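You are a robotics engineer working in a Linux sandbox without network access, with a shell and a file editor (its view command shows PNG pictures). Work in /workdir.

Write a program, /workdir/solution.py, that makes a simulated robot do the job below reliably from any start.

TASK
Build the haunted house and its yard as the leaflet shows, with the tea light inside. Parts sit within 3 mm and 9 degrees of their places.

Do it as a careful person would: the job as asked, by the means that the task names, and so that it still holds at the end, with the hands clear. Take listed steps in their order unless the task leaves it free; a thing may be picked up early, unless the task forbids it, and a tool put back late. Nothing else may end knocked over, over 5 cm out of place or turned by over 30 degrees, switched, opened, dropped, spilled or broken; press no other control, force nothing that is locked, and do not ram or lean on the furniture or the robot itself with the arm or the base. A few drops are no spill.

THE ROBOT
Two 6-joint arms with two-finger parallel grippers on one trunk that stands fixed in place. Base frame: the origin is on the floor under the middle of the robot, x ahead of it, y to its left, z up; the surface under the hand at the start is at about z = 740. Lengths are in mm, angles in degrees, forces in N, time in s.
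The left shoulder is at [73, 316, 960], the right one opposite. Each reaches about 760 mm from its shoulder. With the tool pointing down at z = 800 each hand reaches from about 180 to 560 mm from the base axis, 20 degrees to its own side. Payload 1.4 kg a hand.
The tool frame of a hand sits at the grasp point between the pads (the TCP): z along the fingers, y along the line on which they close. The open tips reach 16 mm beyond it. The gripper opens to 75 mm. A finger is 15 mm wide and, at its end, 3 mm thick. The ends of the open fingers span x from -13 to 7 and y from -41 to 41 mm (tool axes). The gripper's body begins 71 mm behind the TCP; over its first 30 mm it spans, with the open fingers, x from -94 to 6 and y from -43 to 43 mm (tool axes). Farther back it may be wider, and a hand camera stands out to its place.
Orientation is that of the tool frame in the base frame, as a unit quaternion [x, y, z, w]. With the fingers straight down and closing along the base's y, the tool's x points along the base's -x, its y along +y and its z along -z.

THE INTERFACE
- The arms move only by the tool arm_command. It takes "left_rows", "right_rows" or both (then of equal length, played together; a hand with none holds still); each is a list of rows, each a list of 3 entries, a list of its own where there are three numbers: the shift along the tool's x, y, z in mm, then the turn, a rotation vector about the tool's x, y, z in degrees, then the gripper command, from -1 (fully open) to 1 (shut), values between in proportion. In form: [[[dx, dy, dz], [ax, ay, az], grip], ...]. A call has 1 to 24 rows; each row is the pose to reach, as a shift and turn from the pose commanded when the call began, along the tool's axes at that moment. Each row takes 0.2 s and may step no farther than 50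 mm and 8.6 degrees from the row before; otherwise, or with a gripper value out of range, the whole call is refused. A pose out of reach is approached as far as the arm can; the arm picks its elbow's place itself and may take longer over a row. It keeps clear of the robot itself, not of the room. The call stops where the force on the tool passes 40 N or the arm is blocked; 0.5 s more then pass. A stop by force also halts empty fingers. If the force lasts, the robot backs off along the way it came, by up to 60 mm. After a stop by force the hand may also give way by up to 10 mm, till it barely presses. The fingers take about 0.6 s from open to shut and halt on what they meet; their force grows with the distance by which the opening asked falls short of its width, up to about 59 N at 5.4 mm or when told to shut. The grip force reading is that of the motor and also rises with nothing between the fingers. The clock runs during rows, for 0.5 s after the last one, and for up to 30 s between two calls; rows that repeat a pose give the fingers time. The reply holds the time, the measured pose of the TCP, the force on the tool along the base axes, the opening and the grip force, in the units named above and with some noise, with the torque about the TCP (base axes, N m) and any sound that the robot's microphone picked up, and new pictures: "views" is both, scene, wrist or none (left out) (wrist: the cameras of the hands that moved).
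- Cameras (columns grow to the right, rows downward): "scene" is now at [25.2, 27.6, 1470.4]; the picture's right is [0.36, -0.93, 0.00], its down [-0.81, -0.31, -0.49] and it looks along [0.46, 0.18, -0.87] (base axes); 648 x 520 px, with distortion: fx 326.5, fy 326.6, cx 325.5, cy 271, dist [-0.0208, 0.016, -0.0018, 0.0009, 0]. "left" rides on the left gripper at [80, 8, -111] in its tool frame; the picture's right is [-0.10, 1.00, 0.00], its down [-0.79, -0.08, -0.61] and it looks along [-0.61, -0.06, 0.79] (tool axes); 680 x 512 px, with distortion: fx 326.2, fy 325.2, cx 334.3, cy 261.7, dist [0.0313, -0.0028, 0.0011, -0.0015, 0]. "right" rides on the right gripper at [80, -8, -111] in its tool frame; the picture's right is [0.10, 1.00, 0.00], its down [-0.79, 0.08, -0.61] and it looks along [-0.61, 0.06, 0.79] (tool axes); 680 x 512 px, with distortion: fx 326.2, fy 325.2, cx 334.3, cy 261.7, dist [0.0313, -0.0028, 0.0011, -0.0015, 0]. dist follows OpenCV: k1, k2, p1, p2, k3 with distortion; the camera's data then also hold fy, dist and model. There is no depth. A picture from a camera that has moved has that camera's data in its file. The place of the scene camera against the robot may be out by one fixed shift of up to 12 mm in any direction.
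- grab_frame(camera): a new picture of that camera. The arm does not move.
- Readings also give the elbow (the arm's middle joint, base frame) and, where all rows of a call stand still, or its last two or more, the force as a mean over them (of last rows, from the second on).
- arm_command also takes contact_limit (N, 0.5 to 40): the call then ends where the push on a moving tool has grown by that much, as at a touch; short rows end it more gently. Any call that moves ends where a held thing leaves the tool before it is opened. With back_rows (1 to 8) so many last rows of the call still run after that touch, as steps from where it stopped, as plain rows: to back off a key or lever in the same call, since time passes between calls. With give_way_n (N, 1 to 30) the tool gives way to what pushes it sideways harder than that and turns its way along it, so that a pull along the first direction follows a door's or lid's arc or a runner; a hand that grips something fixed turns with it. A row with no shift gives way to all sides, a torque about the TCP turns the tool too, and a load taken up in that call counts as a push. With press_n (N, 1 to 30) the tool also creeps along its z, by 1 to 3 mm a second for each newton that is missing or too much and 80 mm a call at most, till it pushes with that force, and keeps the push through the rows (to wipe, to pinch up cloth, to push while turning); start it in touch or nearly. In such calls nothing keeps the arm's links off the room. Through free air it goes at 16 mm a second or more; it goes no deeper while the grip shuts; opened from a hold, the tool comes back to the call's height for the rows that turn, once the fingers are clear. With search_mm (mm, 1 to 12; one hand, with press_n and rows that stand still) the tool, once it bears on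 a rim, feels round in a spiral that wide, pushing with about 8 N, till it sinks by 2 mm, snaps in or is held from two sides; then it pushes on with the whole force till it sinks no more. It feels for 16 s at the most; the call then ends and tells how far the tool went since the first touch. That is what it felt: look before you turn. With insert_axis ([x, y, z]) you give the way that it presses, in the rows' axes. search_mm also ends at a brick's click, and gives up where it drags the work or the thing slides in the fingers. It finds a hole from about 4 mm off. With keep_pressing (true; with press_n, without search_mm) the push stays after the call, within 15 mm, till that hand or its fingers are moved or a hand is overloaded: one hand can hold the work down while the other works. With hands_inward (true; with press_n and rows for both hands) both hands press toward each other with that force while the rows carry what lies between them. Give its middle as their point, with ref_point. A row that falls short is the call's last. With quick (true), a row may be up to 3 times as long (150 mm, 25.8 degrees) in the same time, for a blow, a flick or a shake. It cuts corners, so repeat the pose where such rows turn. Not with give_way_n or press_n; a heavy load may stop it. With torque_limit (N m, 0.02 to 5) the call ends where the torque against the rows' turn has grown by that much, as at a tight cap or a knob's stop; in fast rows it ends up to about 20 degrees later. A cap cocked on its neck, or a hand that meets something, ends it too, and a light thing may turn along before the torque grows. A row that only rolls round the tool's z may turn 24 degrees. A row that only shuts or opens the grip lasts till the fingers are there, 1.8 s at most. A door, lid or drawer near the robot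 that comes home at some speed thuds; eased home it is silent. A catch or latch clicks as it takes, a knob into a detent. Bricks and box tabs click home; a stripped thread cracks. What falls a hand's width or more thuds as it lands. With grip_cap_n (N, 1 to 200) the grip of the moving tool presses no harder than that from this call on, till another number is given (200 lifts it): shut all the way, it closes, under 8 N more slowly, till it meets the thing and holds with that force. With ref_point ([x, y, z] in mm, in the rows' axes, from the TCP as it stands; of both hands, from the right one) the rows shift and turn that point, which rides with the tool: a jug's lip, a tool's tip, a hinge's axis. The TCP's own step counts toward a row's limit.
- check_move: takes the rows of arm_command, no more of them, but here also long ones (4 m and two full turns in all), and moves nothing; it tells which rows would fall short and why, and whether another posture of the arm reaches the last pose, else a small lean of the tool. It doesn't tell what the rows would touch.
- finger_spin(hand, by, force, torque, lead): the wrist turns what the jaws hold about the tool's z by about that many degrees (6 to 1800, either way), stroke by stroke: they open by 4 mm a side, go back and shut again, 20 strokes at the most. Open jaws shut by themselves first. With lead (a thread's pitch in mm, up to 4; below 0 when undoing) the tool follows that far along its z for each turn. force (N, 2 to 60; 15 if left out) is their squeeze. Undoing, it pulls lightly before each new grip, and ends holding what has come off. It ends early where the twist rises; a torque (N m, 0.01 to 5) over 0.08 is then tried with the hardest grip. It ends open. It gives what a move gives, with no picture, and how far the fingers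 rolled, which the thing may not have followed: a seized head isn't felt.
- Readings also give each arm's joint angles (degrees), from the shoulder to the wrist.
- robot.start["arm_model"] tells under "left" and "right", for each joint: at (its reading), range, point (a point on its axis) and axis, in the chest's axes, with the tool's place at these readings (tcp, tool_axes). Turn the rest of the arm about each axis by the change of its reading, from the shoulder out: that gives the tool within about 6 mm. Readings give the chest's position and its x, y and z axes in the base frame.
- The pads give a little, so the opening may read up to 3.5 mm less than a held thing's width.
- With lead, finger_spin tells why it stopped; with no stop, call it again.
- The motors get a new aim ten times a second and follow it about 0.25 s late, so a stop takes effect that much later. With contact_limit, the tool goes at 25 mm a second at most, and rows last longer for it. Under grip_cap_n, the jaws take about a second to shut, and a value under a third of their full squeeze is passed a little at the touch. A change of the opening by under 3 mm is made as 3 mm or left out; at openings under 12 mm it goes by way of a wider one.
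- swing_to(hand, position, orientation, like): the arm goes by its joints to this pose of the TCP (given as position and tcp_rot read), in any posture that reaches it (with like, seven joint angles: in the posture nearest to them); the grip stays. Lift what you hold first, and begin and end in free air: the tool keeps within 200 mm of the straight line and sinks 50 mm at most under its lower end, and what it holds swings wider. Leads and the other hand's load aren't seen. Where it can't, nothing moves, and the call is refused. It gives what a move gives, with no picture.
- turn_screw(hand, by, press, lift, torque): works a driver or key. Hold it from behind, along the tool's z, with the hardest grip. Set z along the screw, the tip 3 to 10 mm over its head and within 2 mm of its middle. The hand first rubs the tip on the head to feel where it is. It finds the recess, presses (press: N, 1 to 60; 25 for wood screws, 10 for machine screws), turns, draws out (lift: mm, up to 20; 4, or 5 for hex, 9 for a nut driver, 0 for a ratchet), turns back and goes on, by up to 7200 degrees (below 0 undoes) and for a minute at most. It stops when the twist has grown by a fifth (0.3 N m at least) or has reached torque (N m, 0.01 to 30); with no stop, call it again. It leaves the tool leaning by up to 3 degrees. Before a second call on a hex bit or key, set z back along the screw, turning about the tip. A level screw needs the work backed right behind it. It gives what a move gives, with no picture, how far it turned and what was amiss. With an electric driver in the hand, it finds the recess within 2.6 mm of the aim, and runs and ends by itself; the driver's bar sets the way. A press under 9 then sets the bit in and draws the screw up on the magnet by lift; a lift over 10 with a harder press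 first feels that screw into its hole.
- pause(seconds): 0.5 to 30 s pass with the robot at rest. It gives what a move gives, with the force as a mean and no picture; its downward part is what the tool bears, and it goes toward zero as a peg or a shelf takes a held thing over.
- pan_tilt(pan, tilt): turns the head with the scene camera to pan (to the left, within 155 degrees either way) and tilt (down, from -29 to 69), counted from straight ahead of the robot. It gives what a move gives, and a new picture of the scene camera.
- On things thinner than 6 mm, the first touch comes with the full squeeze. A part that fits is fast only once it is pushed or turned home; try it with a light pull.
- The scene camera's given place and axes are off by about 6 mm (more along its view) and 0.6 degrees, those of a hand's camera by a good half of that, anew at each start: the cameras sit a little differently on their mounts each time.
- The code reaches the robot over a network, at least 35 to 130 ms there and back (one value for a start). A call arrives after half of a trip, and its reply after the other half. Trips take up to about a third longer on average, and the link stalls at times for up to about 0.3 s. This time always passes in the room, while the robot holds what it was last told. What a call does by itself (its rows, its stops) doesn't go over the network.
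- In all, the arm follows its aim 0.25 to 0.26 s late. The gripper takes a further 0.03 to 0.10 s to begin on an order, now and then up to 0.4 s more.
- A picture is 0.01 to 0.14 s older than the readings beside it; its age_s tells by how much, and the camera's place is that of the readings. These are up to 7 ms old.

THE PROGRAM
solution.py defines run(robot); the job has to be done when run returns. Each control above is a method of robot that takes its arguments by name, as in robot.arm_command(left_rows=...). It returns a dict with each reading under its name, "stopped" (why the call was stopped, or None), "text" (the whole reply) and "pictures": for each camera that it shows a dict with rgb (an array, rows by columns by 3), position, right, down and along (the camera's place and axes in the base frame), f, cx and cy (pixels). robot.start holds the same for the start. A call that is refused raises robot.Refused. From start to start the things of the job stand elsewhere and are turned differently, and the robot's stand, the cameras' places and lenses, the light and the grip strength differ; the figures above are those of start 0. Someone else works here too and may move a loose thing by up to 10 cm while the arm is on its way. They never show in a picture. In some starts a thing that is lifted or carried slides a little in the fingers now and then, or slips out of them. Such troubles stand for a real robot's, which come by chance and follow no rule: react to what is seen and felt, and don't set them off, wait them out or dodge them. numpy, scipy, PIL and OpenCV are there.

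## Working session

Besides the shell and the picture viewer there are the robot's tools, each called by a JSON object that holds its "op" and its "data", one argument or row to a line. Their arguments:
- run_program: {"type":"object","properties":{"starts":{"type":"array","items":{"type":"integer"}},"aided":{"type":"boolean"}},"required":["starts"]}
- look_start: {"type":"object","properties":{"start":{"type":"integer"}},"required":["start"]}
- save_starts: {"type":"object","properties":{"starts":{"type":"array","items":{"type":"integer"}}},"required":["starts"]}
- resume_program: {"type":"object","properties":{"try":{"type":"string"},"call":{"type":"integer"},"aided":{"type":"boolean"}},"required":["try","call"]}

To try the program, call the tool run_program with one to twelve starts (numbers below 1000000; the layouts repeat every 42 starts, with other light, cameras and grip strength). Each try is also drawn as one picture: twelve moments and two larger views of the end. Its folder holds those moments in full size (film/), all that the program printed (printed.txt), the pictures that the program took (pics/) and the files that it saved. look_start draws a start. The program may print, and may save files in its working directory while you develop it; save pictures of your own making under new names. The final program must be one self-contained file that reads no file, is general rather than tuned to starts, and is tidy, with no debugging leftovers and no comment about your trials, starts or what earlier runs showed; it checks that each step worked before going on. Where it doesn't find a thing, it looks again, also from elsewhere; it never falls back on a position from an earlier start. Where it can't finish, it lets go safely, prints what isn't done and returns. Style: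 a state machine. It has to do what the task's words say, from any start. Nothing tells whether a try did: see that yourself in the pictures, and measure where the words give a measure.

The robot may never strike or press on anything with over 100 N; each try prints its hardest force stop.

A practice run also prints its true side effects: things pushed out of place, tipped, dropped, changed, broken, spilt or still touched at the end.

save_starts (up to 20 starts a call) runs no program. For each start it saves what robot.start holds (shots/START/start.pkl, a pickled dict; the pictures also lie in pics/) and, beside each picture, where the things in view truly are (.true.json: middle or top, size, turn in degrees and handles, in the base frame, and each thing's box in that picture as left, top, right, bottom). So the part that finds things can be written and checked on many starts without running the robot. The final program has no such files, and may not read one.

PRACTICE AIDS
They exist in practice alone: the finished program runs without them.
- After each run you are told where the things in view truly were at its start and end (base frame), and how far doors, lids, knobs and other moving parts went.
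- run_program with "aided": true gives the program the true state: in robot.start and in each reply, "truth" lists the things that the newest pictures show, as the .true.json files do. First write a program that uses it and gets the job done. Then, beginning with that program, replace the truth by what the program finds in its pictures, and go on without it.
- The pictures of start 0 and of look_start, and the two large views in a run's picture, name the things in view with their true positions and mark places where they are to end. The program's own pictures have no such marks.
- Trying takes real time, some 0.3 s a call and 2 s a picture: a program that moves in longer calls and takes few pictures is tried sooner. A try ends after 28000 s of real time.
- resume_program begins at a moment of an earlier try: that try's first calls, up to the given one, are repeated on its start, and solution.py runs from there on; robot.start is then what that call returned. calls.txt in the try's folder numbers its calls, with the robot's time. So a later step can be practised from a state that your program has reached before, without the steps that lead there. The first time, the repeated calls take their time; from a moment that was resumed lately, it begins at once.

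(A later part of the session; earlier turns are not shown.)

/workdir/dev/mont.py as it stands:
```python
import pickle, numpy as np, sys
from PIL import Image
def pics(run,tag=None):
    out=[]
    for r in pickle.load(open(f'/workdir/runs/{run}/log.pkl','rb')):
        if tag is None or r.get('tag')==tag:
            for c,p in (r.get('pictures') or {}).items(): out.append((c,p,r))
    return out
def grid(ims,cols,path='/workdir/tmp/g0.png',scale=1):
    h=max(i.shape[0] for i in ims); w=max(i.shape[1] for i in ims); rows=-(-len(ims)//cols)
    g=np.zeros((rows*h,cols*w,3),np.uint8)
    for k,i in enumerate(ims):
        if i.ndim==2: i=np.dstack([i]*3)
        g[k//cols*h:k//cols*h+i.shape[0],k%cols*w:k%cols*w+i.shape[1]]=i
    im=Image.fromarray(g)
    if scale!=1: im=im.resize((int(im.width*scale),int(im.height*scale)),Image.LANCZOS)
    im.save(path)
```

```bash
cd /workdir/dev; cat harness.py; cat build.sh; cat smoke.py; cat plan.py; python3 show.py 025_start238 675 677 plain=1
```

```text
"""development only: counts calls, logs fits and steps, saves checkpoints"""
import os; os.environ['OMP_NUM_THREADS']='1'; os.environ['OPENBLAS_NUM_THREADS']='1'
from load import *
import traceback, functools, resource
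cv2.setNumThreads(1)
LOG=[None]; NOW=[0.0,0]
def log(*a):
    if LOG[0] is None: LOG[0]=open('log.txt','a',buffering=1)
    print(f'{NOW[0]:6.1f} #{NOW[1]}',*a,file=LOG[0])
core.print=lambda *a:(log('PRINT',*a),print(f'{NOW[0]:.0f}',*a))
def r1(v): return '['+' '.join(f'{x:.1f}' for x in v)+']'
class Counted:
    def __init__(s,robot,n=0): s._r=robot; s.n=n; s.start=robot.start; s.Refused=robot.Refused; s.last=robot.start; s.log=[]; s.seen={}; s.note(robot.start)
    def note(s,r):
        for x in r.get('truth') or []:
            key=(x['name'],*x['centre'],x.get('yaw'),x.get('tilt'))
            if key not in s.seen and NOW[0]>=0: s.seen[key]=1; log('      TRUTH',x['name'],x['centre'],'yaw',x.get('yaw'),'tilt',x.get('tilt'))
    def __getattr__(s,k):
        f=getattr(s._r,k)
        def g(*a,**kw):
            r=f(*a,**kw); s.n+=1; s.last=r; NOW[:]=r.get('t',NOW[0]),s.n; s.note(r)
            s.log.append((s.n,k,kw,{a:b for a,b in r.items() if a not in('pictures','text')}))
            for key in r:
                if 'sound' in key and r[key]: log('      SOUND',r[key])
            return r
        return g
def save(obj,name):
    class P(pickle.Pickler):
        def persistent_id(s,o): return 'robot' if isinstance(o,Counted) else None
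    P(open(name,'wb')).dump(obj)
def restore(name,robot):
    class U(pickle.Unpickler):
        def persistent_load(s,p): return robot
    return U(open(name,'rb')).load()
def wrap(cls,name):
    def deco(g):
        f=getattr(cls,name); setattr(cls,name,lambda self,*a,**k:g(f,self,*a,**k))
    return deco
@wrap(Eyes,'take')
def _(f,self,camera):
    p=f(self,camera); p.n=self.robot.n; p.state=(self.belief.x.copy(),); return p
@wrap(Eyes,'thing')
def _(f,self,picture,name,*a,**k):
    self.label=name
    try: return f(self,picture,name,*a,**k)
    finally: self.label='fingers'
@wrap(Eyes,'match')
def _(f,self,picture,edges,relation,*a,**k):
    T0=relation(self.belief.x); fit=f(self,picture,edges,relation,*a,**k); label=getattr(self,'label','fingers')
    if fit is not None:
        fit.info=(picture,edges,label,untwist(inv(T0)@fit.pose))
        log(f'        ({picture.camera[0]} {label}: sh {fit.share:.2f} am {fit.amount:.0f} su {fit.surprise:.0f} d {r1(fit.info[3])})')
    return fit
@wrap(Eyes,'accept')
def _(f,self,fit):
    if fit is not None:
        picture,edges,label,d=fit.info; n=getattr(picture,'n',NOW[1])
        log(f'      {picture.camera[0]} {label}: {"ok" if fit else "NO"} sh {fit.share:.2f} am {fit.amount:.0f} su {fit.surprise:.0f} d {r1(d)}')
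        picture.marks=getattr(picture,'marks',[])+[(picture.project(apply(fit.pose,edges.points)).astype(np.float32),bool(fit),label)]
        pickle.dump((picture.camera,picture.marks),open(f'fit_{n:04d}.pkl','wb'))
    return f(self,fit)
@wrap(Arms,'play')
def _(f,self,hand,aims,**k):
    try: return f(self,hand,aims,**k)
    finally:
        a=self.belief.arms[hand]; F=JOB[0].fitting; who=sys._getframe(2).f_code.co_name+'<'+sys._getframe(3).f_code.co_name
        extra=''
        if STATE[0] is State.FIT and F.side==hand and F.hand.holds():
            extra='state '+r1(F.state())
            if F.manner: extra+=' edge '+r1(F.leading(F.state()))
        log(f'    {hand[0]} {who} rows {len(aims)} lag {r1(self.aims[hand][:3,3]-a.reading[:3,3])} w {a.opening:.1f} F {r1(a.force)} {extra}')
@wrap(Fitting,'glance')
def _(f,self):
    s=f(self); who=sys._getframe(2).f_code.co_name
    log(f'  GLANCE {who} {self.name} aim {r1(self.aim)} read {r1(self.leading(self.state()))} seen {r1(self.leading(s))} state {r1(s)}'); return s
@wrap(Fitting,'insert')
def _(f,self):
    t=NOW[0]; r=f(self); log(f'  INSERT {self.name} {self.side} {self.spot.joint} manner {self.manner} {"OK" if r else "FAIL"} {NOW[0]-t:.0f}s'); return r
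@wrap(Hand,'draw_out')
def _(f,self,*a):
    r=f(self,*a); log(f'    drawn {self.name} {r} shortfall {self.shortfall:.1f}'); return r
@wrap(Finder,'offset')
def _(f,self,picture,name):
    o=f(self,picture,name); log('    offset',name,None if o is None else r1(o)); return o
JOB=[None]; STATE=[None]
def drive(robot,prepare=None,limit=1e9,resume=None):
    R=Counted(robot); state=State.SURVEY
    if resume: J,state,R.n=restore(resume,R); J.belief.read(robot.start)
    else: J=Job(R)
    JOB[0]=J
    if prepare: state=prepare(J) or state
    try:
        while state is not State.END:
            if state in (State.PLAN,State.ARRANGE,State.CARRY,State.INSPECT): save((J,state,R.n),f'ck_{R.n:04d}.pkl')
            if NOW[0]>limit and state in (State.PLAN,State.RECOVER,State.ARRANGE): state=State.FINISH
            STATE[0]=state; log(state.name,J.current(),f'cpu {time.process_time():.0f}'); new=J.step(state)
            if state in (State.PLAN,State.ARRANGE) and new is State.PICK:
                h=J.hop; log('  hop',h.start.name,h.start.hand,f'grasp {h.index} cost {h.cost:.1f}','to place' if h.end.spot is LEAFLET[h.start.name] else f'to stop {h.end.spot.board} {r1(h.end.spot.place[:2,3])}')
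            if state in (State.SURVEY,State.CALIBRATE,State.ARRANGE):
                for n in SEARCHES: T=J.belief.pose(n); log('  at',n,r1(T[:3,3]),f'yaw {heading(T):.1f} tilt {tilt_of(T):.1f}')
            state=new
        J.report()
    except Exception:
        log(traceback.format_exc()); print(traceback.format_exc()[-600:])
    pickle.dump(R.log,open('calls.pkl','wb'))
    log('end rss',resource.getrusage(resource.RUSAGE_SELF).ru_maxrss//1024,'cpu',time.process_time())
#!/bin/bash
# concatenates the sources into core.py
cd /workdir/dev
python - <<'PY'
import glob,re
parts=[open(f).read().strip('\n') for f in sorted(glob.glob('src/*.py'))]
open('core.py','w').write('\n\n\n'.join(parts)+'\n')
PY
"""smoke.py K : runs /workdir/solution.py on the offline stand-in"""
import sys,os,shutil
k=int(sys.argv[1]); d=f'/tmp/smoke/start{k}'; shutil.rmtree(d,ignore_errors=True); os.makedirs(d)
sys.path[:0]=['/workdir/dev','/workdir']
import fake
os.chdir(d)
import solution, harness
R=fake.Fake(k)
class Proxy:
    def __getattr__(s,a): return harness.STATE[0] if a=='state' else getattr(harness.JOB[0],a)
R.job=Proxy()
solution.run(R)
print('t',round(R.t),'calls',R.calls,R.hits,R.events[:5])
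"""planning only: pieces are teleported"""
from fake import *
def plan(k,seed=0,show=False):
    R=Fake(k,seed); J=R.job=Job(R); B=J.belief; W=R.W; B.x[:len(W.x)-W.x.size]=B.x[:0]
    for key in B.blocks:
        if isinstance(key,tuple): B.x[B.blocks[key]]=W.x[W.blocks[key]]
    for n in SEARCHES: B.put(n,None,W.pose(n),[1]*6)
    for h in SIDE: B.arms[h].joints=PARKED; B.arms[h].reading=forward(h,PARKED)
    J.finder.fence_in(); P=J.planner; t0=time.process_time(); notes=[]; b0=B.pose('base'); todo=list(J.todo)
    def do(h):
        B.put(h.start.name,h.end.spot.board,h.end.pose,[1]*6); J.spots[h.start.name]=h.end.spot
    def short(n): return ''.join(w[0] for w in n.split()[:-1])+n.split()[-1][:5]
    def arrange(todo):
        for _ in range(8):
            sl=P.arrangement(todo,J.finder.front)
            if sl is None: break
            board,goal,hop=sl.board,sl.goal,P.handle(sl)
            for _ in range(3):
                for n in P.swept(sl): do(P.next_hop(n,[],aside=True)); notes.append('aside:'+short(n))
            d=goal[:2,3]-B.pose(board)[:2,3]; notes.append(f'{short(board)}({d[0]:.0f},{d[1]:.0f},{heading(inv(B.pose(board))@goal):.0f};{short(hop.start.name)}{hop.cost:.0f})')
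            for n in Room(B).lying_on(board): B.put(n,None,goal@inv(B.pose(board))@B.pose(n),[1]*6)
            B.put(board,None,goal,[1]*6); P.slid[board]+=1
    try: arrange(todo)
    except Trouble as e: notes.append('FAIL '+str(e))
    t1=time.process_time()
    for j,name in enumerate(todo):
        again=False
        for i in range(5):
            try:
                o=P.in_the_way(name); h=P.next_hop(o or name,[],aside=bool(o)); do(h)
            except Trouble as e:
                if again: notes.append('FAIL:'+short(name)); break
                again=True; notes.append('|')
                try: arrange(todo[j:])
                except Trouble as e: notes.append('FAIL '+str(e))
                continue
            if h.end.spot is LEAFLET[name]:
                if 4<h.start.grasps[h.index].width and name not in LOOSE: notes.append('E:'+short(name))
                if h.cost>6: notes.append(f'{short(name)}={h.cost:.0f}')
                break
            notes.append(('aside:'+short(o)) if o else f'stop:{short(name)}{h.cost:.0f}')
        else: notes.append('FAIL:loop')
    print(f'{k:2d} base {b0[0,3]:.0f},{b0[1,3]:.0f},{heading(b0):.0f} front {J.finder.front:.0f} cpu {t1-t0:.0f}+{time.process_time()-t1:.0f}',*notes,flush=True)
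    return J
if __name__=='__main__':
    for a in sys.argv[1:]: plan(int(a))
```

View /workdir/tmp/g0.png

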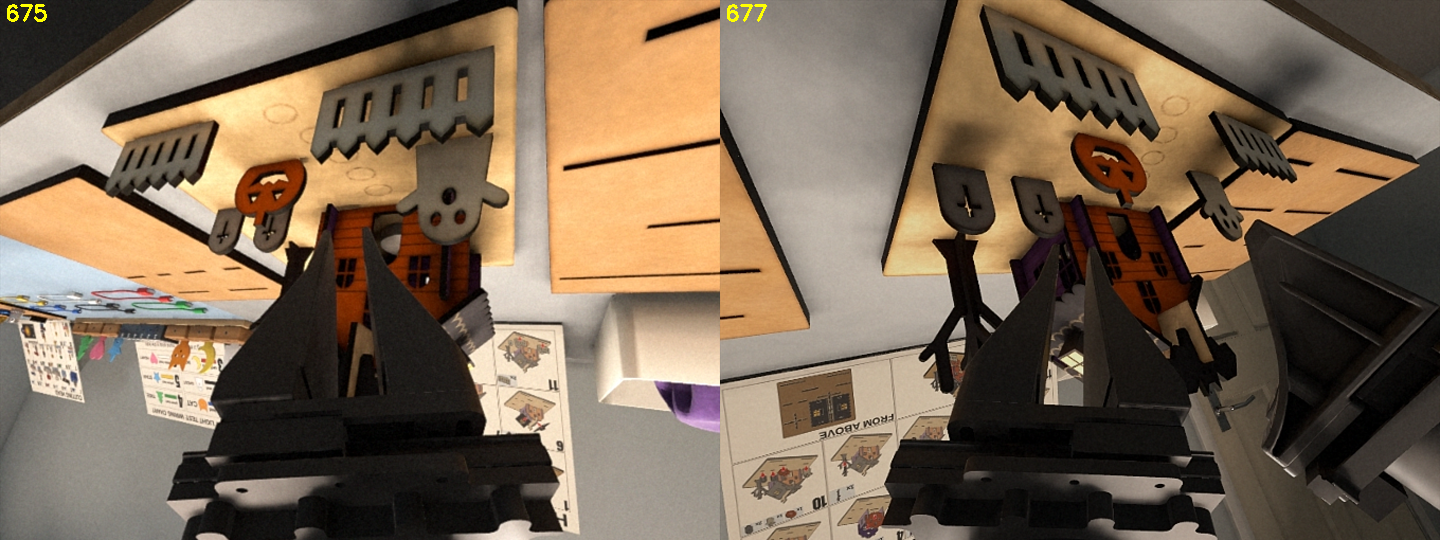

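```bash
cd /workdir/dev; cat show.py; cat src/30_belief.py | sed -n 1,170p; ls /workdir /workdir/*/ | head -60
```

```text
"""show.py RUN_DIR_PREFIX n[:x,y,w] ... : the program's pictures with the fitted edges"""
import sys,cv2,glob,pickle,re,numpy as np
from mont import grid
run=sorted(glob.glob(f'/workdir/runs/{sys.argv[1]}'))[-1]
calls=[l.split() for l in open(run+'/calls.txt')]
pics=sorted(glob.glob(run+'/pics/*.png'),key=lambda p:int(p.split('/')[-1].split('_')[0]))
ims=[]
for a in sys.argv[2:]:
    if '=' in a: continue
    n,*crop=a.split(':'); n=int(n)
    try: cam,marks=pickle.load(open(f'{run}/fit_{n:04d}.pkl','rb'))
    except FileNotFoundError: marks=[]
    f=[p for p in pics if not p.split('/')[-1].startswith('000')][[int(c[0]) for c in calls if c[-1] in('grab_frame','pan_tilt')].index(n)]
    im=cv2.imread(f)[...,::-1]
    if crop and crop[0]=='a' or (crop and crop[0][0].isalpha()):
        P=np.concatenate([m[0] for m in marks if crop[0]=='a' or crop[0] in m[2]]); c=(P.min(0)+P.max(0))/2; w=int(max(np.ptp(P[:,0]),np.ptp(P[:,1])*4/3)*1.3+70); x,y=int(c[0]-w/2),int(c[1]-w*3/8)
    elif crop: x,y,w=map(int,crop[0].split(','))
    else: x,y,w=0,0,680
    k=720/w; im=cv2.warpAffine(im,np.array([[k,0,-x*k+(k-1)/2],[0,k,-y*k+(k-1)/2]]),(720,540),flags=cv2.INTER_CUBIC)
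    if 'plain=1' not in sys.argv:
      for px,ok,label in marks:
        for u,v in ((px-(x,y))*k+(k-1)/2).round().astype(int):
            if 0<=u<719 and 0<=v<539: im[v:v+2-(k<1.5),u:u+2-(k<1.5)]=(0,255,0) if ok else (255,0,0)
    cv2.putText(im,str(n),(5,20),0,0.7,(255,255,0),2); ims.append(im)
grid(ims,2 if 1<len(ims)<5 else min(3,len(ims)),scale=1 if len(ims)<5 else 0.72)
# --------------------------------------------------------------------------
# What is known: one Kalman filter over the arms' errors and the things' poses
# --------------------------------------------------------------------------

ARM_ERRORS = {  # block: spread before anything is seen
    "stand": [2.5, 2.5, 1.5, 0.2, 0.2, 0.3],
    "zero": [0.7, 1.0, 1.0, 2.0, 2.0, 3.0],
    "gain": [0.15, 0.3, 0.2, 0.25, 0.25, 0.15],
    "sag": [0.1, 0.15, 0.4, 0.5],
    "wobble": [0.04, 0.04, 0.05, 0.15, 0.1, 0.12],
    "mount": [2.3, 2.0, 4.5, 0.3, 0.3, 0.3],
}
MIDDLE_POSTURE = np.array([0, 40, 70, 60, 90, 0.0])
BACKLASH = 0.125


@dataclass
class Thing:
    kind: str
    parent: str  # a thing, a hand or None for the room
    nominal: np.ndarray


@dataclass
class ArmState:
    reading: np.ndarray = None
    joints: np.ndarray = None
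    opening: float = FULL_OPENING
    force: np.ndarray = None
    play: float = 0.0  # how far the first joint's link trails its motor


class Belief:
    def __init__(self):
        self.blocks, self.x, self.P = {}, np.zeros(0), np.zeros((0, 0))
        self.things, self.keep_out = {}, []
        self.arms = {hand: ArmState() for hand in SIDE}
        for hand in SIDE:
            for block, spread in ARM_ERRORS.items():
                self.restart((hand, block), spread)
        self.restart(("scene", "mount"), [7, 7, 10, 0.6, 0.6, 0.6])

    def restart(self, key, spread):
        if key not in self.blocks:
            self.blocks[key] = np.arange(len(spread)) + len(self.x)
            self.x, self.P = np.pad(self.x, (0, len(spread))), np.pad(self.P, (0, len(spread)))
        at = self.blocks[key]
        self.x[at] = self.P[at] = self.P[:, at] = 0
        self.P[at, at] = np.square(spread)

    def loosen(self, name, spread, frame=np.eye(4)):
        """Allow for a small move of a thing, along and about the axes of a frame within it."""
        at = self.blocks[name]
        moves = untwist(frame @ twist(0.01 * np.diag(spread)) @ inv(frame)) * 100
        self.P[np.ix_(at, at)] += moves.T @ moves

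    def spread(self, name):
        at = self.blocks[name]
        return np.sqrt(self.P[at, at])

    def put(self, name, parent, pose, spread):
        """Believe a thing to be at a pose in its parent's frame."""
        self.things[name] = Thing(kind_of(name), parent, pose)
        self.restart(name, spread)

    def attach(self, name, parent, spread):
        self.put(name, parent, inv(self.pose(parent)) @ self.pose(name), spread)

    def children(self, parent):
        return [name for name, thing in self.things.items() if thing.parent == parent]

    def read(self, reply):
        for hand, arm in self.arms.items():
            if hand + "_position" not in reply:
                continue
            reading = shift(*reply[hand + "_position"])
            reading[:3, :3] = Rotation.from_quat(reply[hand + "_tcp_rot"]).as_matrix()
            joints = np.delete(np.array(reply[hand + "_joint angles"], float), 2)
            if arm.joints is not None:
                self._follow(hand, joints - arm.joints)
            arm.reading, arm.joints = reading, joints
            arm.opening = reply[hand + "_grip_width"]
            arm.force = np.array(reply[hand + "_contact_force"], float)

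    def _follow(self, hand, moved):
        """A moving arm takes up its backlash and forgets its last small errors."""
        arm = self.arms[hand]
        arm.play = float(np.clip(arm.play - moved[0], -BACKLASH, BACKLASH))
        kept = np.exp(-np.maximum(abs(moved) - 0.1, 0) / 3 - max(norm(moved) - 0.2, 0) / 25)
        at = self.blocks[hand, "wobble"]
        self.x[at] *= kept
        self.P[at] *= kept[:, None]
        self.P[:, at] *= kept
        self.P[at, at] += (1 - kept**2) * np.square(ARM_ERRORS["wobble"])

    def joint_errors(self, hand, q, x, play):
        part = {block: x[..., self.blocks[hand, block]] for block in ARM_ERRORS}
        errors = part["zero"] + part["wobble"] + part["gain"] * np.radians(q - MIDDLE_POSTURE)
        errors[..., 0] += play
        errors[..., 1:5] += part["sag"] * hand_weight_torques(hand, q)
        return errors

    def stand(self, hand, x):
        shoulder = shift(*SHOULDER * (1, SIDE[hand], 1))
        return shoulder @ twist(x[..., self.blocks[hand, "stand"]]) @ inv(shoulder)

    def correction(self, hand, q, x=None, play=0.0):
        """The pose that turns a tool reading at this posture into the tool's true pose."""
        x = self.x if x is None else x
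        return self.stand(hand, x) @ forward(hand, q + self.joint_errors(hand, q, x, play)) @ inv(forward(hand, q))

    def tools(self, hand, postures):
        """Where the tool truly is when the joints read so."""
        return self.stand(hand, self.x) @ forward(hand, postures + self.joint_errors(hand, postures, self.x, 0.0))

    def postures(self, hand, tools):
        """About what the joints read when the tool is truly at these poses."""
        return backward(hand, inv(self.stand(hand, self.x)) @ tools) - self.x[self.blocks[hand, "zero"]]

    def posture(self, hand, tool):
        """Just what they read at one pose."""
        q = self.postures(hand, tool)
        return q + self.x[self.blocks[hand, "zero"]] - self.joint_errors(hand, q, self.x, self.arms[hand].play)

    def pose(self, name, x=None):
        """True pose of a thing or a tool in the room; rows of states give an array of poses."""
        x = self.x if x is None else x
        if name is None:
            return np.eye(4)
        if name in SIDE:
            arm = self.arms[name]
            return self.correction(name, arm.joints, x, arm.play) @ arm.reading
        return self.pose(self.things[name].parent, x) @ self.local(name, x)

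    def local(self, name, x=None):
        return self.things[name].nominal @ twist((self.x if x is None else x)[..., self.blocks[name]])

    def mount(self, hand, x=None):
        return camera_mount(hand) @ twist((self.x if x is None else x)[..., self.blocks[hand, "mount"]])

    def camera(self, picture, x=None):
        x = self.x if x is None else x
        if picture.camera in SIDE:
            return self.pose(picture.camera, x) @ self.mount(picture.camera, x)
        return picture.given @ twist(x[..., self.blocks["scene", "mount"]])

    def predict(self, relation):
        """A pose that depends on the state: its value, Jacobian and covariance."""
        poses = relation(np.vstack([self.x, self.x + 1e-3 * np.eye(len(self.x))]))
        H = untwist(inv(poses[0]) @ poses[1:]).T / 1e-3
        return poses[0], H, H @ self.P @ H.T + np.diag([1e-3] * 3 + [1e-4] * 3)

    def learn(self, relation, H, prior, found, posterior):
        """Take over the pose and covariance that a measurement gave for a relation."""
        gain = self.P @ H.T @ inv(prior)
        for _ in range(3):
            self.x = self.x + gain @ untwist(inv(relation(self.x)) @ found)
        self.P = self.P - gain @ (prior - posterior) @ gain.T
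        self.P = (self.P + self.P.T) / 2
/workdir:
dev
pics
runs
shots
solution.py
start0
tmp

/workdir/dev/:
__pycache__
arm0.py
basefit.py
basegeo.npy
build.sh
calfit.py
core.py
dr.py
ed.py
exp.py
exp_hook.py
exp_roof.py
exptab.py
f1.py
f2.py
fake.py
fence.py
fing.py
fing2.py
fing3.py
flat.py
flat2.py
flat3.py
flat4.py
fric.py
fric2.py
fric3.py
gl.py
h_doubt.py
harness.py
hk.py
hk2.py
hooks.py
hov.py
ia.py
ins.py
kin.py
kinfit.py
laps.py
lay
lay.py
lg
load.py
m1.py
m10.py
m11.py
m12.py
m13.py
m14.py
```

```bash
cd /workdir/dev; python3 show.py 025_start233 586 588 590 plain=1; cat ../solution.py
```

```text
import sys; sys.path.insert(0,'/workdir/dev')
from harness import *
def run(robot):
    drive(robot, None, 1650)
```

View /workdir/tmp/g0.png

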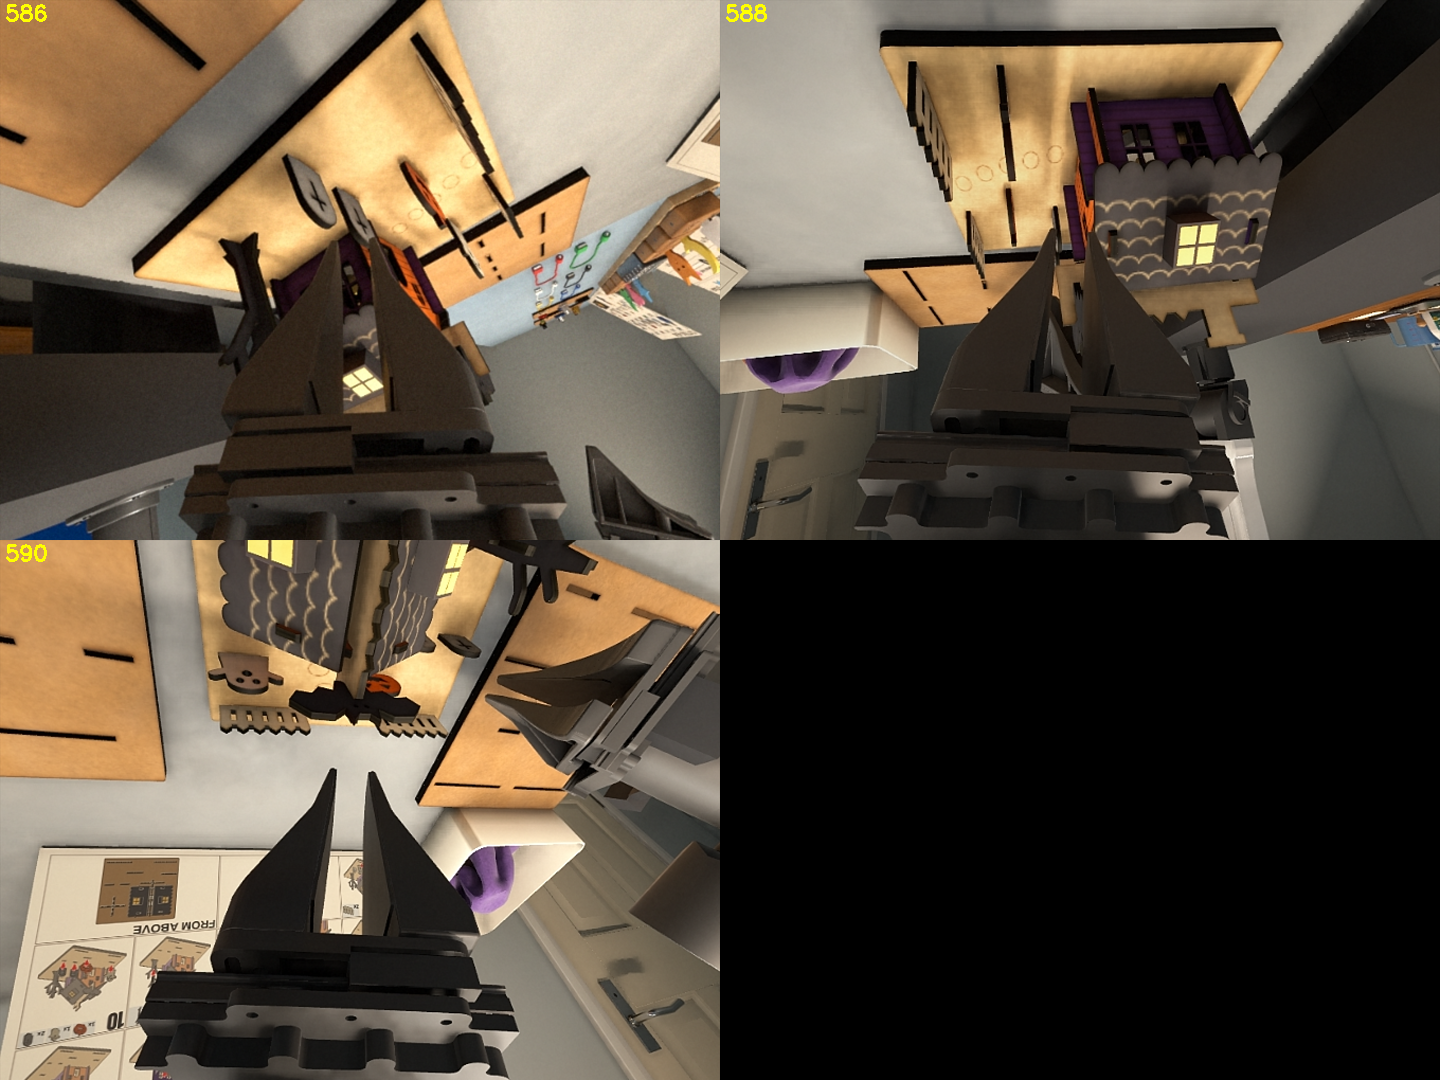

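```bash
cd /workdir/dev; cat laps.py; python3 laps.py '025_*' | grep -i -A6 bat | cut -c1-220 | head -90; cat ed.py
```

```text
import sys,re,glob
for run in sorted(glob.glob(f'/workdir/runs/{sys.argv[1]}')):
    seq=[]
    for l in open(run+'/log.txt'):
        if re.search(r'#\d+ FIT ',l) or 'drawn' in l: seq=[]
        m=re.search(r'#(\d+) +[lr] (\w+)<(\w+) rows.*state \[(.*?)\]',l)
        if m:
            s=[float(v) for v in m[4].split()]; seq.append((m[3],s))
        m=re.search(r'GLANCE (\w+) .* state \[(.*?)\]',l)
        if m: seq.append(('G',[float(v) for v in m[2].split()]))
        m=re.search(r'#(\d+) +INSERT (.*) (left|right) lap manner (\S+) (\w+) (\d+)s',l)
        if m:
            kinds=[k for k,s in seq]; first=kinds.index('lower') if 'lower' in kinds else 0
            rest=[(k,s) for k,s in seq[first:]]
            if any(k not in('lower','G') for k,s in rest) or m[5]!='OK':
                i=next((i for i,(k,s) in enumerate(rest) if k not in ('lower','G')),1)
                print(run.split('start')[-1],m[1],m[2],m[3][0],m[5],m[6]+'s',' | '.join(f'{k[0]} {s[0]:.1f} {s[1]:.1f} {s[2]:.1f}' for k,s in rest[i-1:] if k not in('settle',))[:330])
212 368 bat l OK 15s G 0.1 -7.0 7.2 | w -0.1 -4.7 7.9 | l 1.1 -0.6 1.0 | G 0.3 -1.0 1.6
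228 146 window gable l OK 19s G -0.1 -0.6 7.7 | s 1.2 -2.4 0.1 | G -0.2 -0.3 -0.0
228 210 door gable l FAIL 66s G 1.0 -1.2 2.7 | s -0.9 0.5 5.9 | l -1.1 -0.3 5.7 | G 1.1 -1.2 2.7 | w -0.8 1.1 5.6 | l -0.5 -0.1 6.0 | G 1.2 -1.4 2.8 | s -0.4 0.4 6.0 | l -0.8 -0.4 5.7 | G 1.3 -1.2 2.8 | w -0.9 1.1 5.8 | 
228 216 door gable l OK 3s G 1.0 -1.2 2.7 | s -0.9 0.5 5.9 | l -1.1 -0.3 5.7 | G 1.1 -1.2 2.7 | w -0.8 1.1 5.6 | l -0.5 -0.1 6.0 | G 1.2 -1.4 2.8 | s -0.4 0.4 6.0 | l -0.8 -0.4 5.7 | G 1.3 -1.2 2.8 | w -0.9 1.1 5.8 | l -
233 223 ridge l OK 16s G -0.9 1.5 12.3 | h -0.5 1.0 13.0 | h -0.1 0.8 13.0 | l 0.4 0.4 4.2 | l -0.6 -0.1 -0.6 | G -0.8 0.1 -0.1
233 373 tall tree l OK 20s G -0.9 -1.7 28.3 | h -0.1 -1.8 31.5 | h -0.9 -0.1 31.1 | l -0.7 0.2 22.1 | l -0.3 0.2 12.0 | l -0.6 -0.1 2.4 | l -0.6 -0.3 0.0 | G -0.8 -0.5 0.4
236 171 door gable l OK 18s G -0.1 -0.6 8.3 | s 1.0 -1.1 0.4 | G -0.4 -0.2 0.8
--
239 463 bat l OK 30s G -0.3 -7.8 7.4 | w 0.2 -4.9 7.8 | l 0.2 -5.6 7.0 | G -0.2 -7.6 7.2 | w -0.4 -4.0 8.5 | l 0.1 -5.2 7.2 | G -0.2 -7.1 7.4 | w -1.5 0.2 3.3 | l 0.2 0.3 2.6 | G -0.3 -1.3 2.6 | w -0.4 0.8 0.4 | G -0.6 -
242 164 window gable l OK 21s G 0.4 -0.0 7.7 | s -0.5 0.3 -0.6 | G 0.8 -0.1 0.0
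242 197 door gable l OK 18s G -0.3 -0.5 7.8 | s 0.1 -0.9 0.1 | G -0.5 -0.1 0.4
243 169 window gable l OK 19s G 0.4 -2.2 35.5 | h 0.8 -3.2 35.9 | h 1.2 -2.5 36.0 | l 0.1 -0.3 25.6 | l 0.2 -0.7 15.2 | l 0.6 -0.8 7.7 | l 1.1 -0.2 0.8 | G -0.1 -0.6 0.9
243 206 door gable l OK 19s G 0.0 0.3 7.9 | s 0.4 0.8 -0.2 | G -0.0 0.2 0.3
243 462 tall tree l OK 22s G 3.7 -0.5 29.3 | h -1.5 0.4 29.2 | h -0.4 0.5 32.4 | l -0.3 -0.2 24.7 | l -0.6 0.3 16.1 | l -0.3 0.0 8.6 | l -0.3 0.0 0.7 | G 0.0 -0.0 1.0
246 165 window gable l OK 17s G -0.4 -0.3 7.5 | s -0.4 -0.4 0.1 | G -0.3 -0.2 -0.5
def sub(path, old, new, count=1):
    path='/workdir/dev/'+path if not path.startswith('/') else path
    s=open(path).read()
    assert old in s, (path, old)
    open(path,'w').write(s.replace(old,new,count))
def cut(path, first, nxt, new):
    """replace from the line starting with `first` up to the one starting with `nxt`"""
    path='/workdir/dev/'+path if not path.startswith('/') else path
    s=open(path).read(); a=s.index(first); b=s.index(nxt,a+1) if nxt else len(s)
    open(path,'w').write(s[:a]+new+s[b:])
```

```bash
cd /workdir/dev; for r in 212 239 233 238 242; do echo == $r; awk '/FIT bat/{f=1} f{print} /INSERT bat/{if(f) exit}' ../runs/025_start$r/log.txt | grep -E "lower<|settle<|hover<|GLANCE|wiggle|follow" | sed 's/lag.*state/state/' | cut -c1-170; done; python3 laps.py '02[2-4]_*' | grep bat | cut -c1-330
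```

```text
== 212
 610.8 #364   GLANCE lower bat aim [0.0 -0.0] read [0.0 -5.7 -16.8] seen [0.1 -7.0 -16.4] state [0.1 -7.0 7.2 -1.0 -0.1 -0.2]
 615.5 #365     l follow<wiggle rows 13 state [-0.1 -4.7 7.9 -0.6 0.0 0.6]
 616.9 #368   GLANCE press_home bat aim [0.0 -0.0] read [1.1 -0.6 -22.7] seen [0.3 -1.0 -22.0] state [0.3 -1.0 1.6 -0.0 -0.4 -0.2]
== 239
 760.3 #448   GLANCE lower bat aim [0.0 -0.0] read [0.3 -5.8 -16.6] seen [-0.3 -7.8 -16.2] state [-0.3 -7.8 7.4 -0.9 -0.3 0.0]
 764.6 #449     l follow<wiggle rows 13 state [0.2 -4.9 7.8 -0.8 -0.3 0.7]
 766.0 #452   GLANCE lower bat aim [0.0 -0.0] read [0.0 -5.8 -16.6] seen [-0.2 -7.6 -16.4] state [-0.2 -7.6 7.2 -0.8 -0.6 -0.5]
 770.3 #453     l follow<wiggle rows 13 state [-0.4 -4.0 8.5 -0.6 -0.2 0.6]
 771.5 #456   GLANCE lower bat aim [0.0 -0.0] read [-0.2 -5.3 -16.4] seen [-0.2 -7.1 -16.2] state [-0.2 -7.1 7.4 -0.7 -0.3 -0.4]
 776.0 #457     l follow<wiggle rows 13 state [-1.5 0.2 3.3 0.1 0.2 0.8]
 777.1 #460   GLANCE lower bat aim [0.0 -0.0] read [0.2 0.3 -21.0] seen [-0.3 -1.3 -21.0] state [-0.3 -1.3 2.6 0.3 0.1 -0.2]
 781.1 #461     l follow<wiggle rows 13 state [-0.4 0.8 0.4 0.3 0.2 0.6]
 781.1 #463   GLANCE press_home bat aim [0.0 -0.0] read [-0.2 0.9 -23.2] seen [-0.6 -0.5 -23.3] state [-0.6 -0.5 0.3 0.1 0.4 0.4]
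== 233
 552.0 #313   GLANCE press_home bat aim [0.0 -0.0] read [-0.9 -0.8 -25.3] seen [0.7 -0.6 -24.5] state [0.7 -0.6 -0.9 -0.2 -0.2 0.1]
== 238
 560.3 #308   GLANCE press_home bat aim [0.0 -0.0] read [0.7 0.8 -23.9] seen [-0.3 -0.0 -24.2] state [-0.3 -0.0 -0.6 0.1 0.1 -0.2]
== 242
 533.8 #300   GLANCE press_home bat aim [0.0 -0.0] read [0.3 -0.0 -23.8] seen [0.0 -0.3 -24.2] state [0.0 -0.3 -0.6 -0.2 0.1 -0.4]
197 539 bat l OK 15s l 1.5 -7.0 7.0 | w 1.3 -5.5 7.8 | l 1.1 -6.7 6.5 | w 0.3 -5.1 7.6 | l 0.4 -0.4 -0.9 | G -0.3 -0.9 -1.1
201 377 bat l OK 34s l 0.8 1.9 10.8 | h 1.0 1.6 16.5 | h -0.9 -0.3 11.4 | l 0.3 0.9 10.4 | l -0.0 -0.2 8.9 | w -0.2 -2.4 9.4 | l -0.0 -1.9 8.4 | w 0.9 -1.5 9.9 | l 0.6 0.2 10.0 | w -0.1 -3.1 9.3 | l 0.5 -0.4 10.2 | w 0.5 -3.4 4.8 | l 0.2 -1.3 -0.3 | G -0.9 -0.2 -0.3
```

```bash
cd /workdir/dev; for r in 212 239 233 238 242 246 247 250 251 236 228 243; do echo == $r; awk '/FIT bat/{f=1} f{print} /INSERT bat/{if(f) exit}' ../runs/025_start$r/log.txt | grep -E "state \[" | sed 's/lag.*state/state/; s/aim.*state/state/' | awk '{$1="";$2="";print}' | sed 's/rows [0-9]*//; s/state//; s/\[\([^ ]*\) \([^ ]*\) \([^ ]*\) .*\]/(\1 \2 \3)/; s/ [lr] //; s/slide<//; s/GLANCE.*bat/G/' | tr -s ' \n' ' ' | cut -c1-520; echo; done
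```

```text
== 212
 hover (2.3 -1.2 26.5) settle (1.4 -2.1 25.8) settle (1.7 -0.6 27.8) settle (1.2 -0.9 27.0) lower (1.1 -1.3 17.6) lower (0.7 -3.8 9.3) lower (0.4 -5.9 6.8) G (0.1 -7.0 7.2) follow<wiggle (-0.1 -4.7 7.9) lower (1.1 -0.6 1.0) G (0.3 -1.0 1.6) 

== 239
 hover (0.3 -1.8 26.0) settle (-0.1 -1.5 26.0) settle (-0.8 -1.4 25.7) settle (-0.7 -1.1 28.0) lower (-0.1 -0.9 18.7) lower (0.2 -3.3 9.9) lower (0.5 -6.0 7.0) G (-0.3 -7.8 7.4) follow<wiggle (0.2 -4.9 7.8) lower (0.2 -5.6 7.0) G (-0.2 -7.6 7.2) follow<wiggle (-0.4 -4.0 8.5) lower (0.1 -5.2 7.2) G (-0.2 -7.1 7.4) follow<wiggle (-1.5 0.2 3.3) lower (0.2 0.3 2.6) G (-0.3 -1.3 2.6) follow<wiggle (-0.4 0.8 0.4) G (-0.6 -0.5 0.3) 

== 233
 hover (-1.1 -1.3 26.7) settle (-0.8 -0.6 27.3) lower (-0.4 -0.1 18.1) lower (-1.0 -0.4 10.8) lower (-1.0 -0.9 3.5) lower (-0.2 -0.5 -1.7) G (0.7 -0.6 -0.9) 

== 238
 hover (-0.5 -0.6 27.5) lower (0.7 0.7 20.1) lower (0.8 -0.5 10.7) lower (0.4 0.5 4.1) lower (0.6 0.4 -0.4) G (-0.3 -0.0 -0.6) 

== 242
 hover (-1.0 0.3 26.3) settle (0.3 -0.0 28.1) lower (-0.1 -0.3 18.4) lower (0.0 -0.4 9.6) lower (0.2 -0.2 -0.2) G (0.0 -0.3 -0.6) 

== 246
 hover (-0.6 0.3 26.7) lower (-0.4 -0.4 17.3) lower (-0.3 0.4 8.6) lower (0.3 0.0 -0.8) G (-0.5 -0.6 -0.2) 

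== 247
 hover (-1.4 0.6 28.0) settle (-0.2 0.2 27.6) lower (-0.3 -0.2 19.1) lower (-0.1 0.3 9.6) lower (0.6 -0.2 -0.2) G (-0.1 -0.2 0.2) 

== 250
 hover (0.1 -0.9 26.8) settle (-0.0 -0.3 27.5) lower (0.3 -0.2 17.9) lower (-0.0 -0.6 6.7) lower (-0.2 -0.3 -1.0) G (-0.6 0.2 -0.8) 

== 251
 hover (-0.1 -2.3 24.2) settle (1.3 -0.5 28.0) settle (0.6 -0.6 27.4) lower (0.0 -0.1 16.3) lower (0.5 0.1 6.3) lower (0.3 -0.3 -1.1) G (-0.5 -0.1 -1.0) 

== 236
 hover (0.7 -0.5 26.0) lower (0.6 -1.6 16.5) lower (-0.1 -0.3 8.8) lower (0.1 0.0 0.8) G (-0.2 0.2 0.3) 

== 228
 hover (0.9 -0.0 27.9) lower (0.7 0.3 17.1) lower (0.2 -0.3 9.5) lower (0.5 -0.1 -0.6) G (0.3 -0.1 -1.0) 

== 243
 hover (0.8 -2.1 25.9) settle (0.7 -1.8 25.3) settle (0.7 -0.8 30.0) settle (1.3 -0.4 28.4) lower (0.2 -1.0 18.0) lower (0.7 -0.2 10.8) lower (0.7 -0.1 0.9) G (-0.4 -0.4 0.9) 
```

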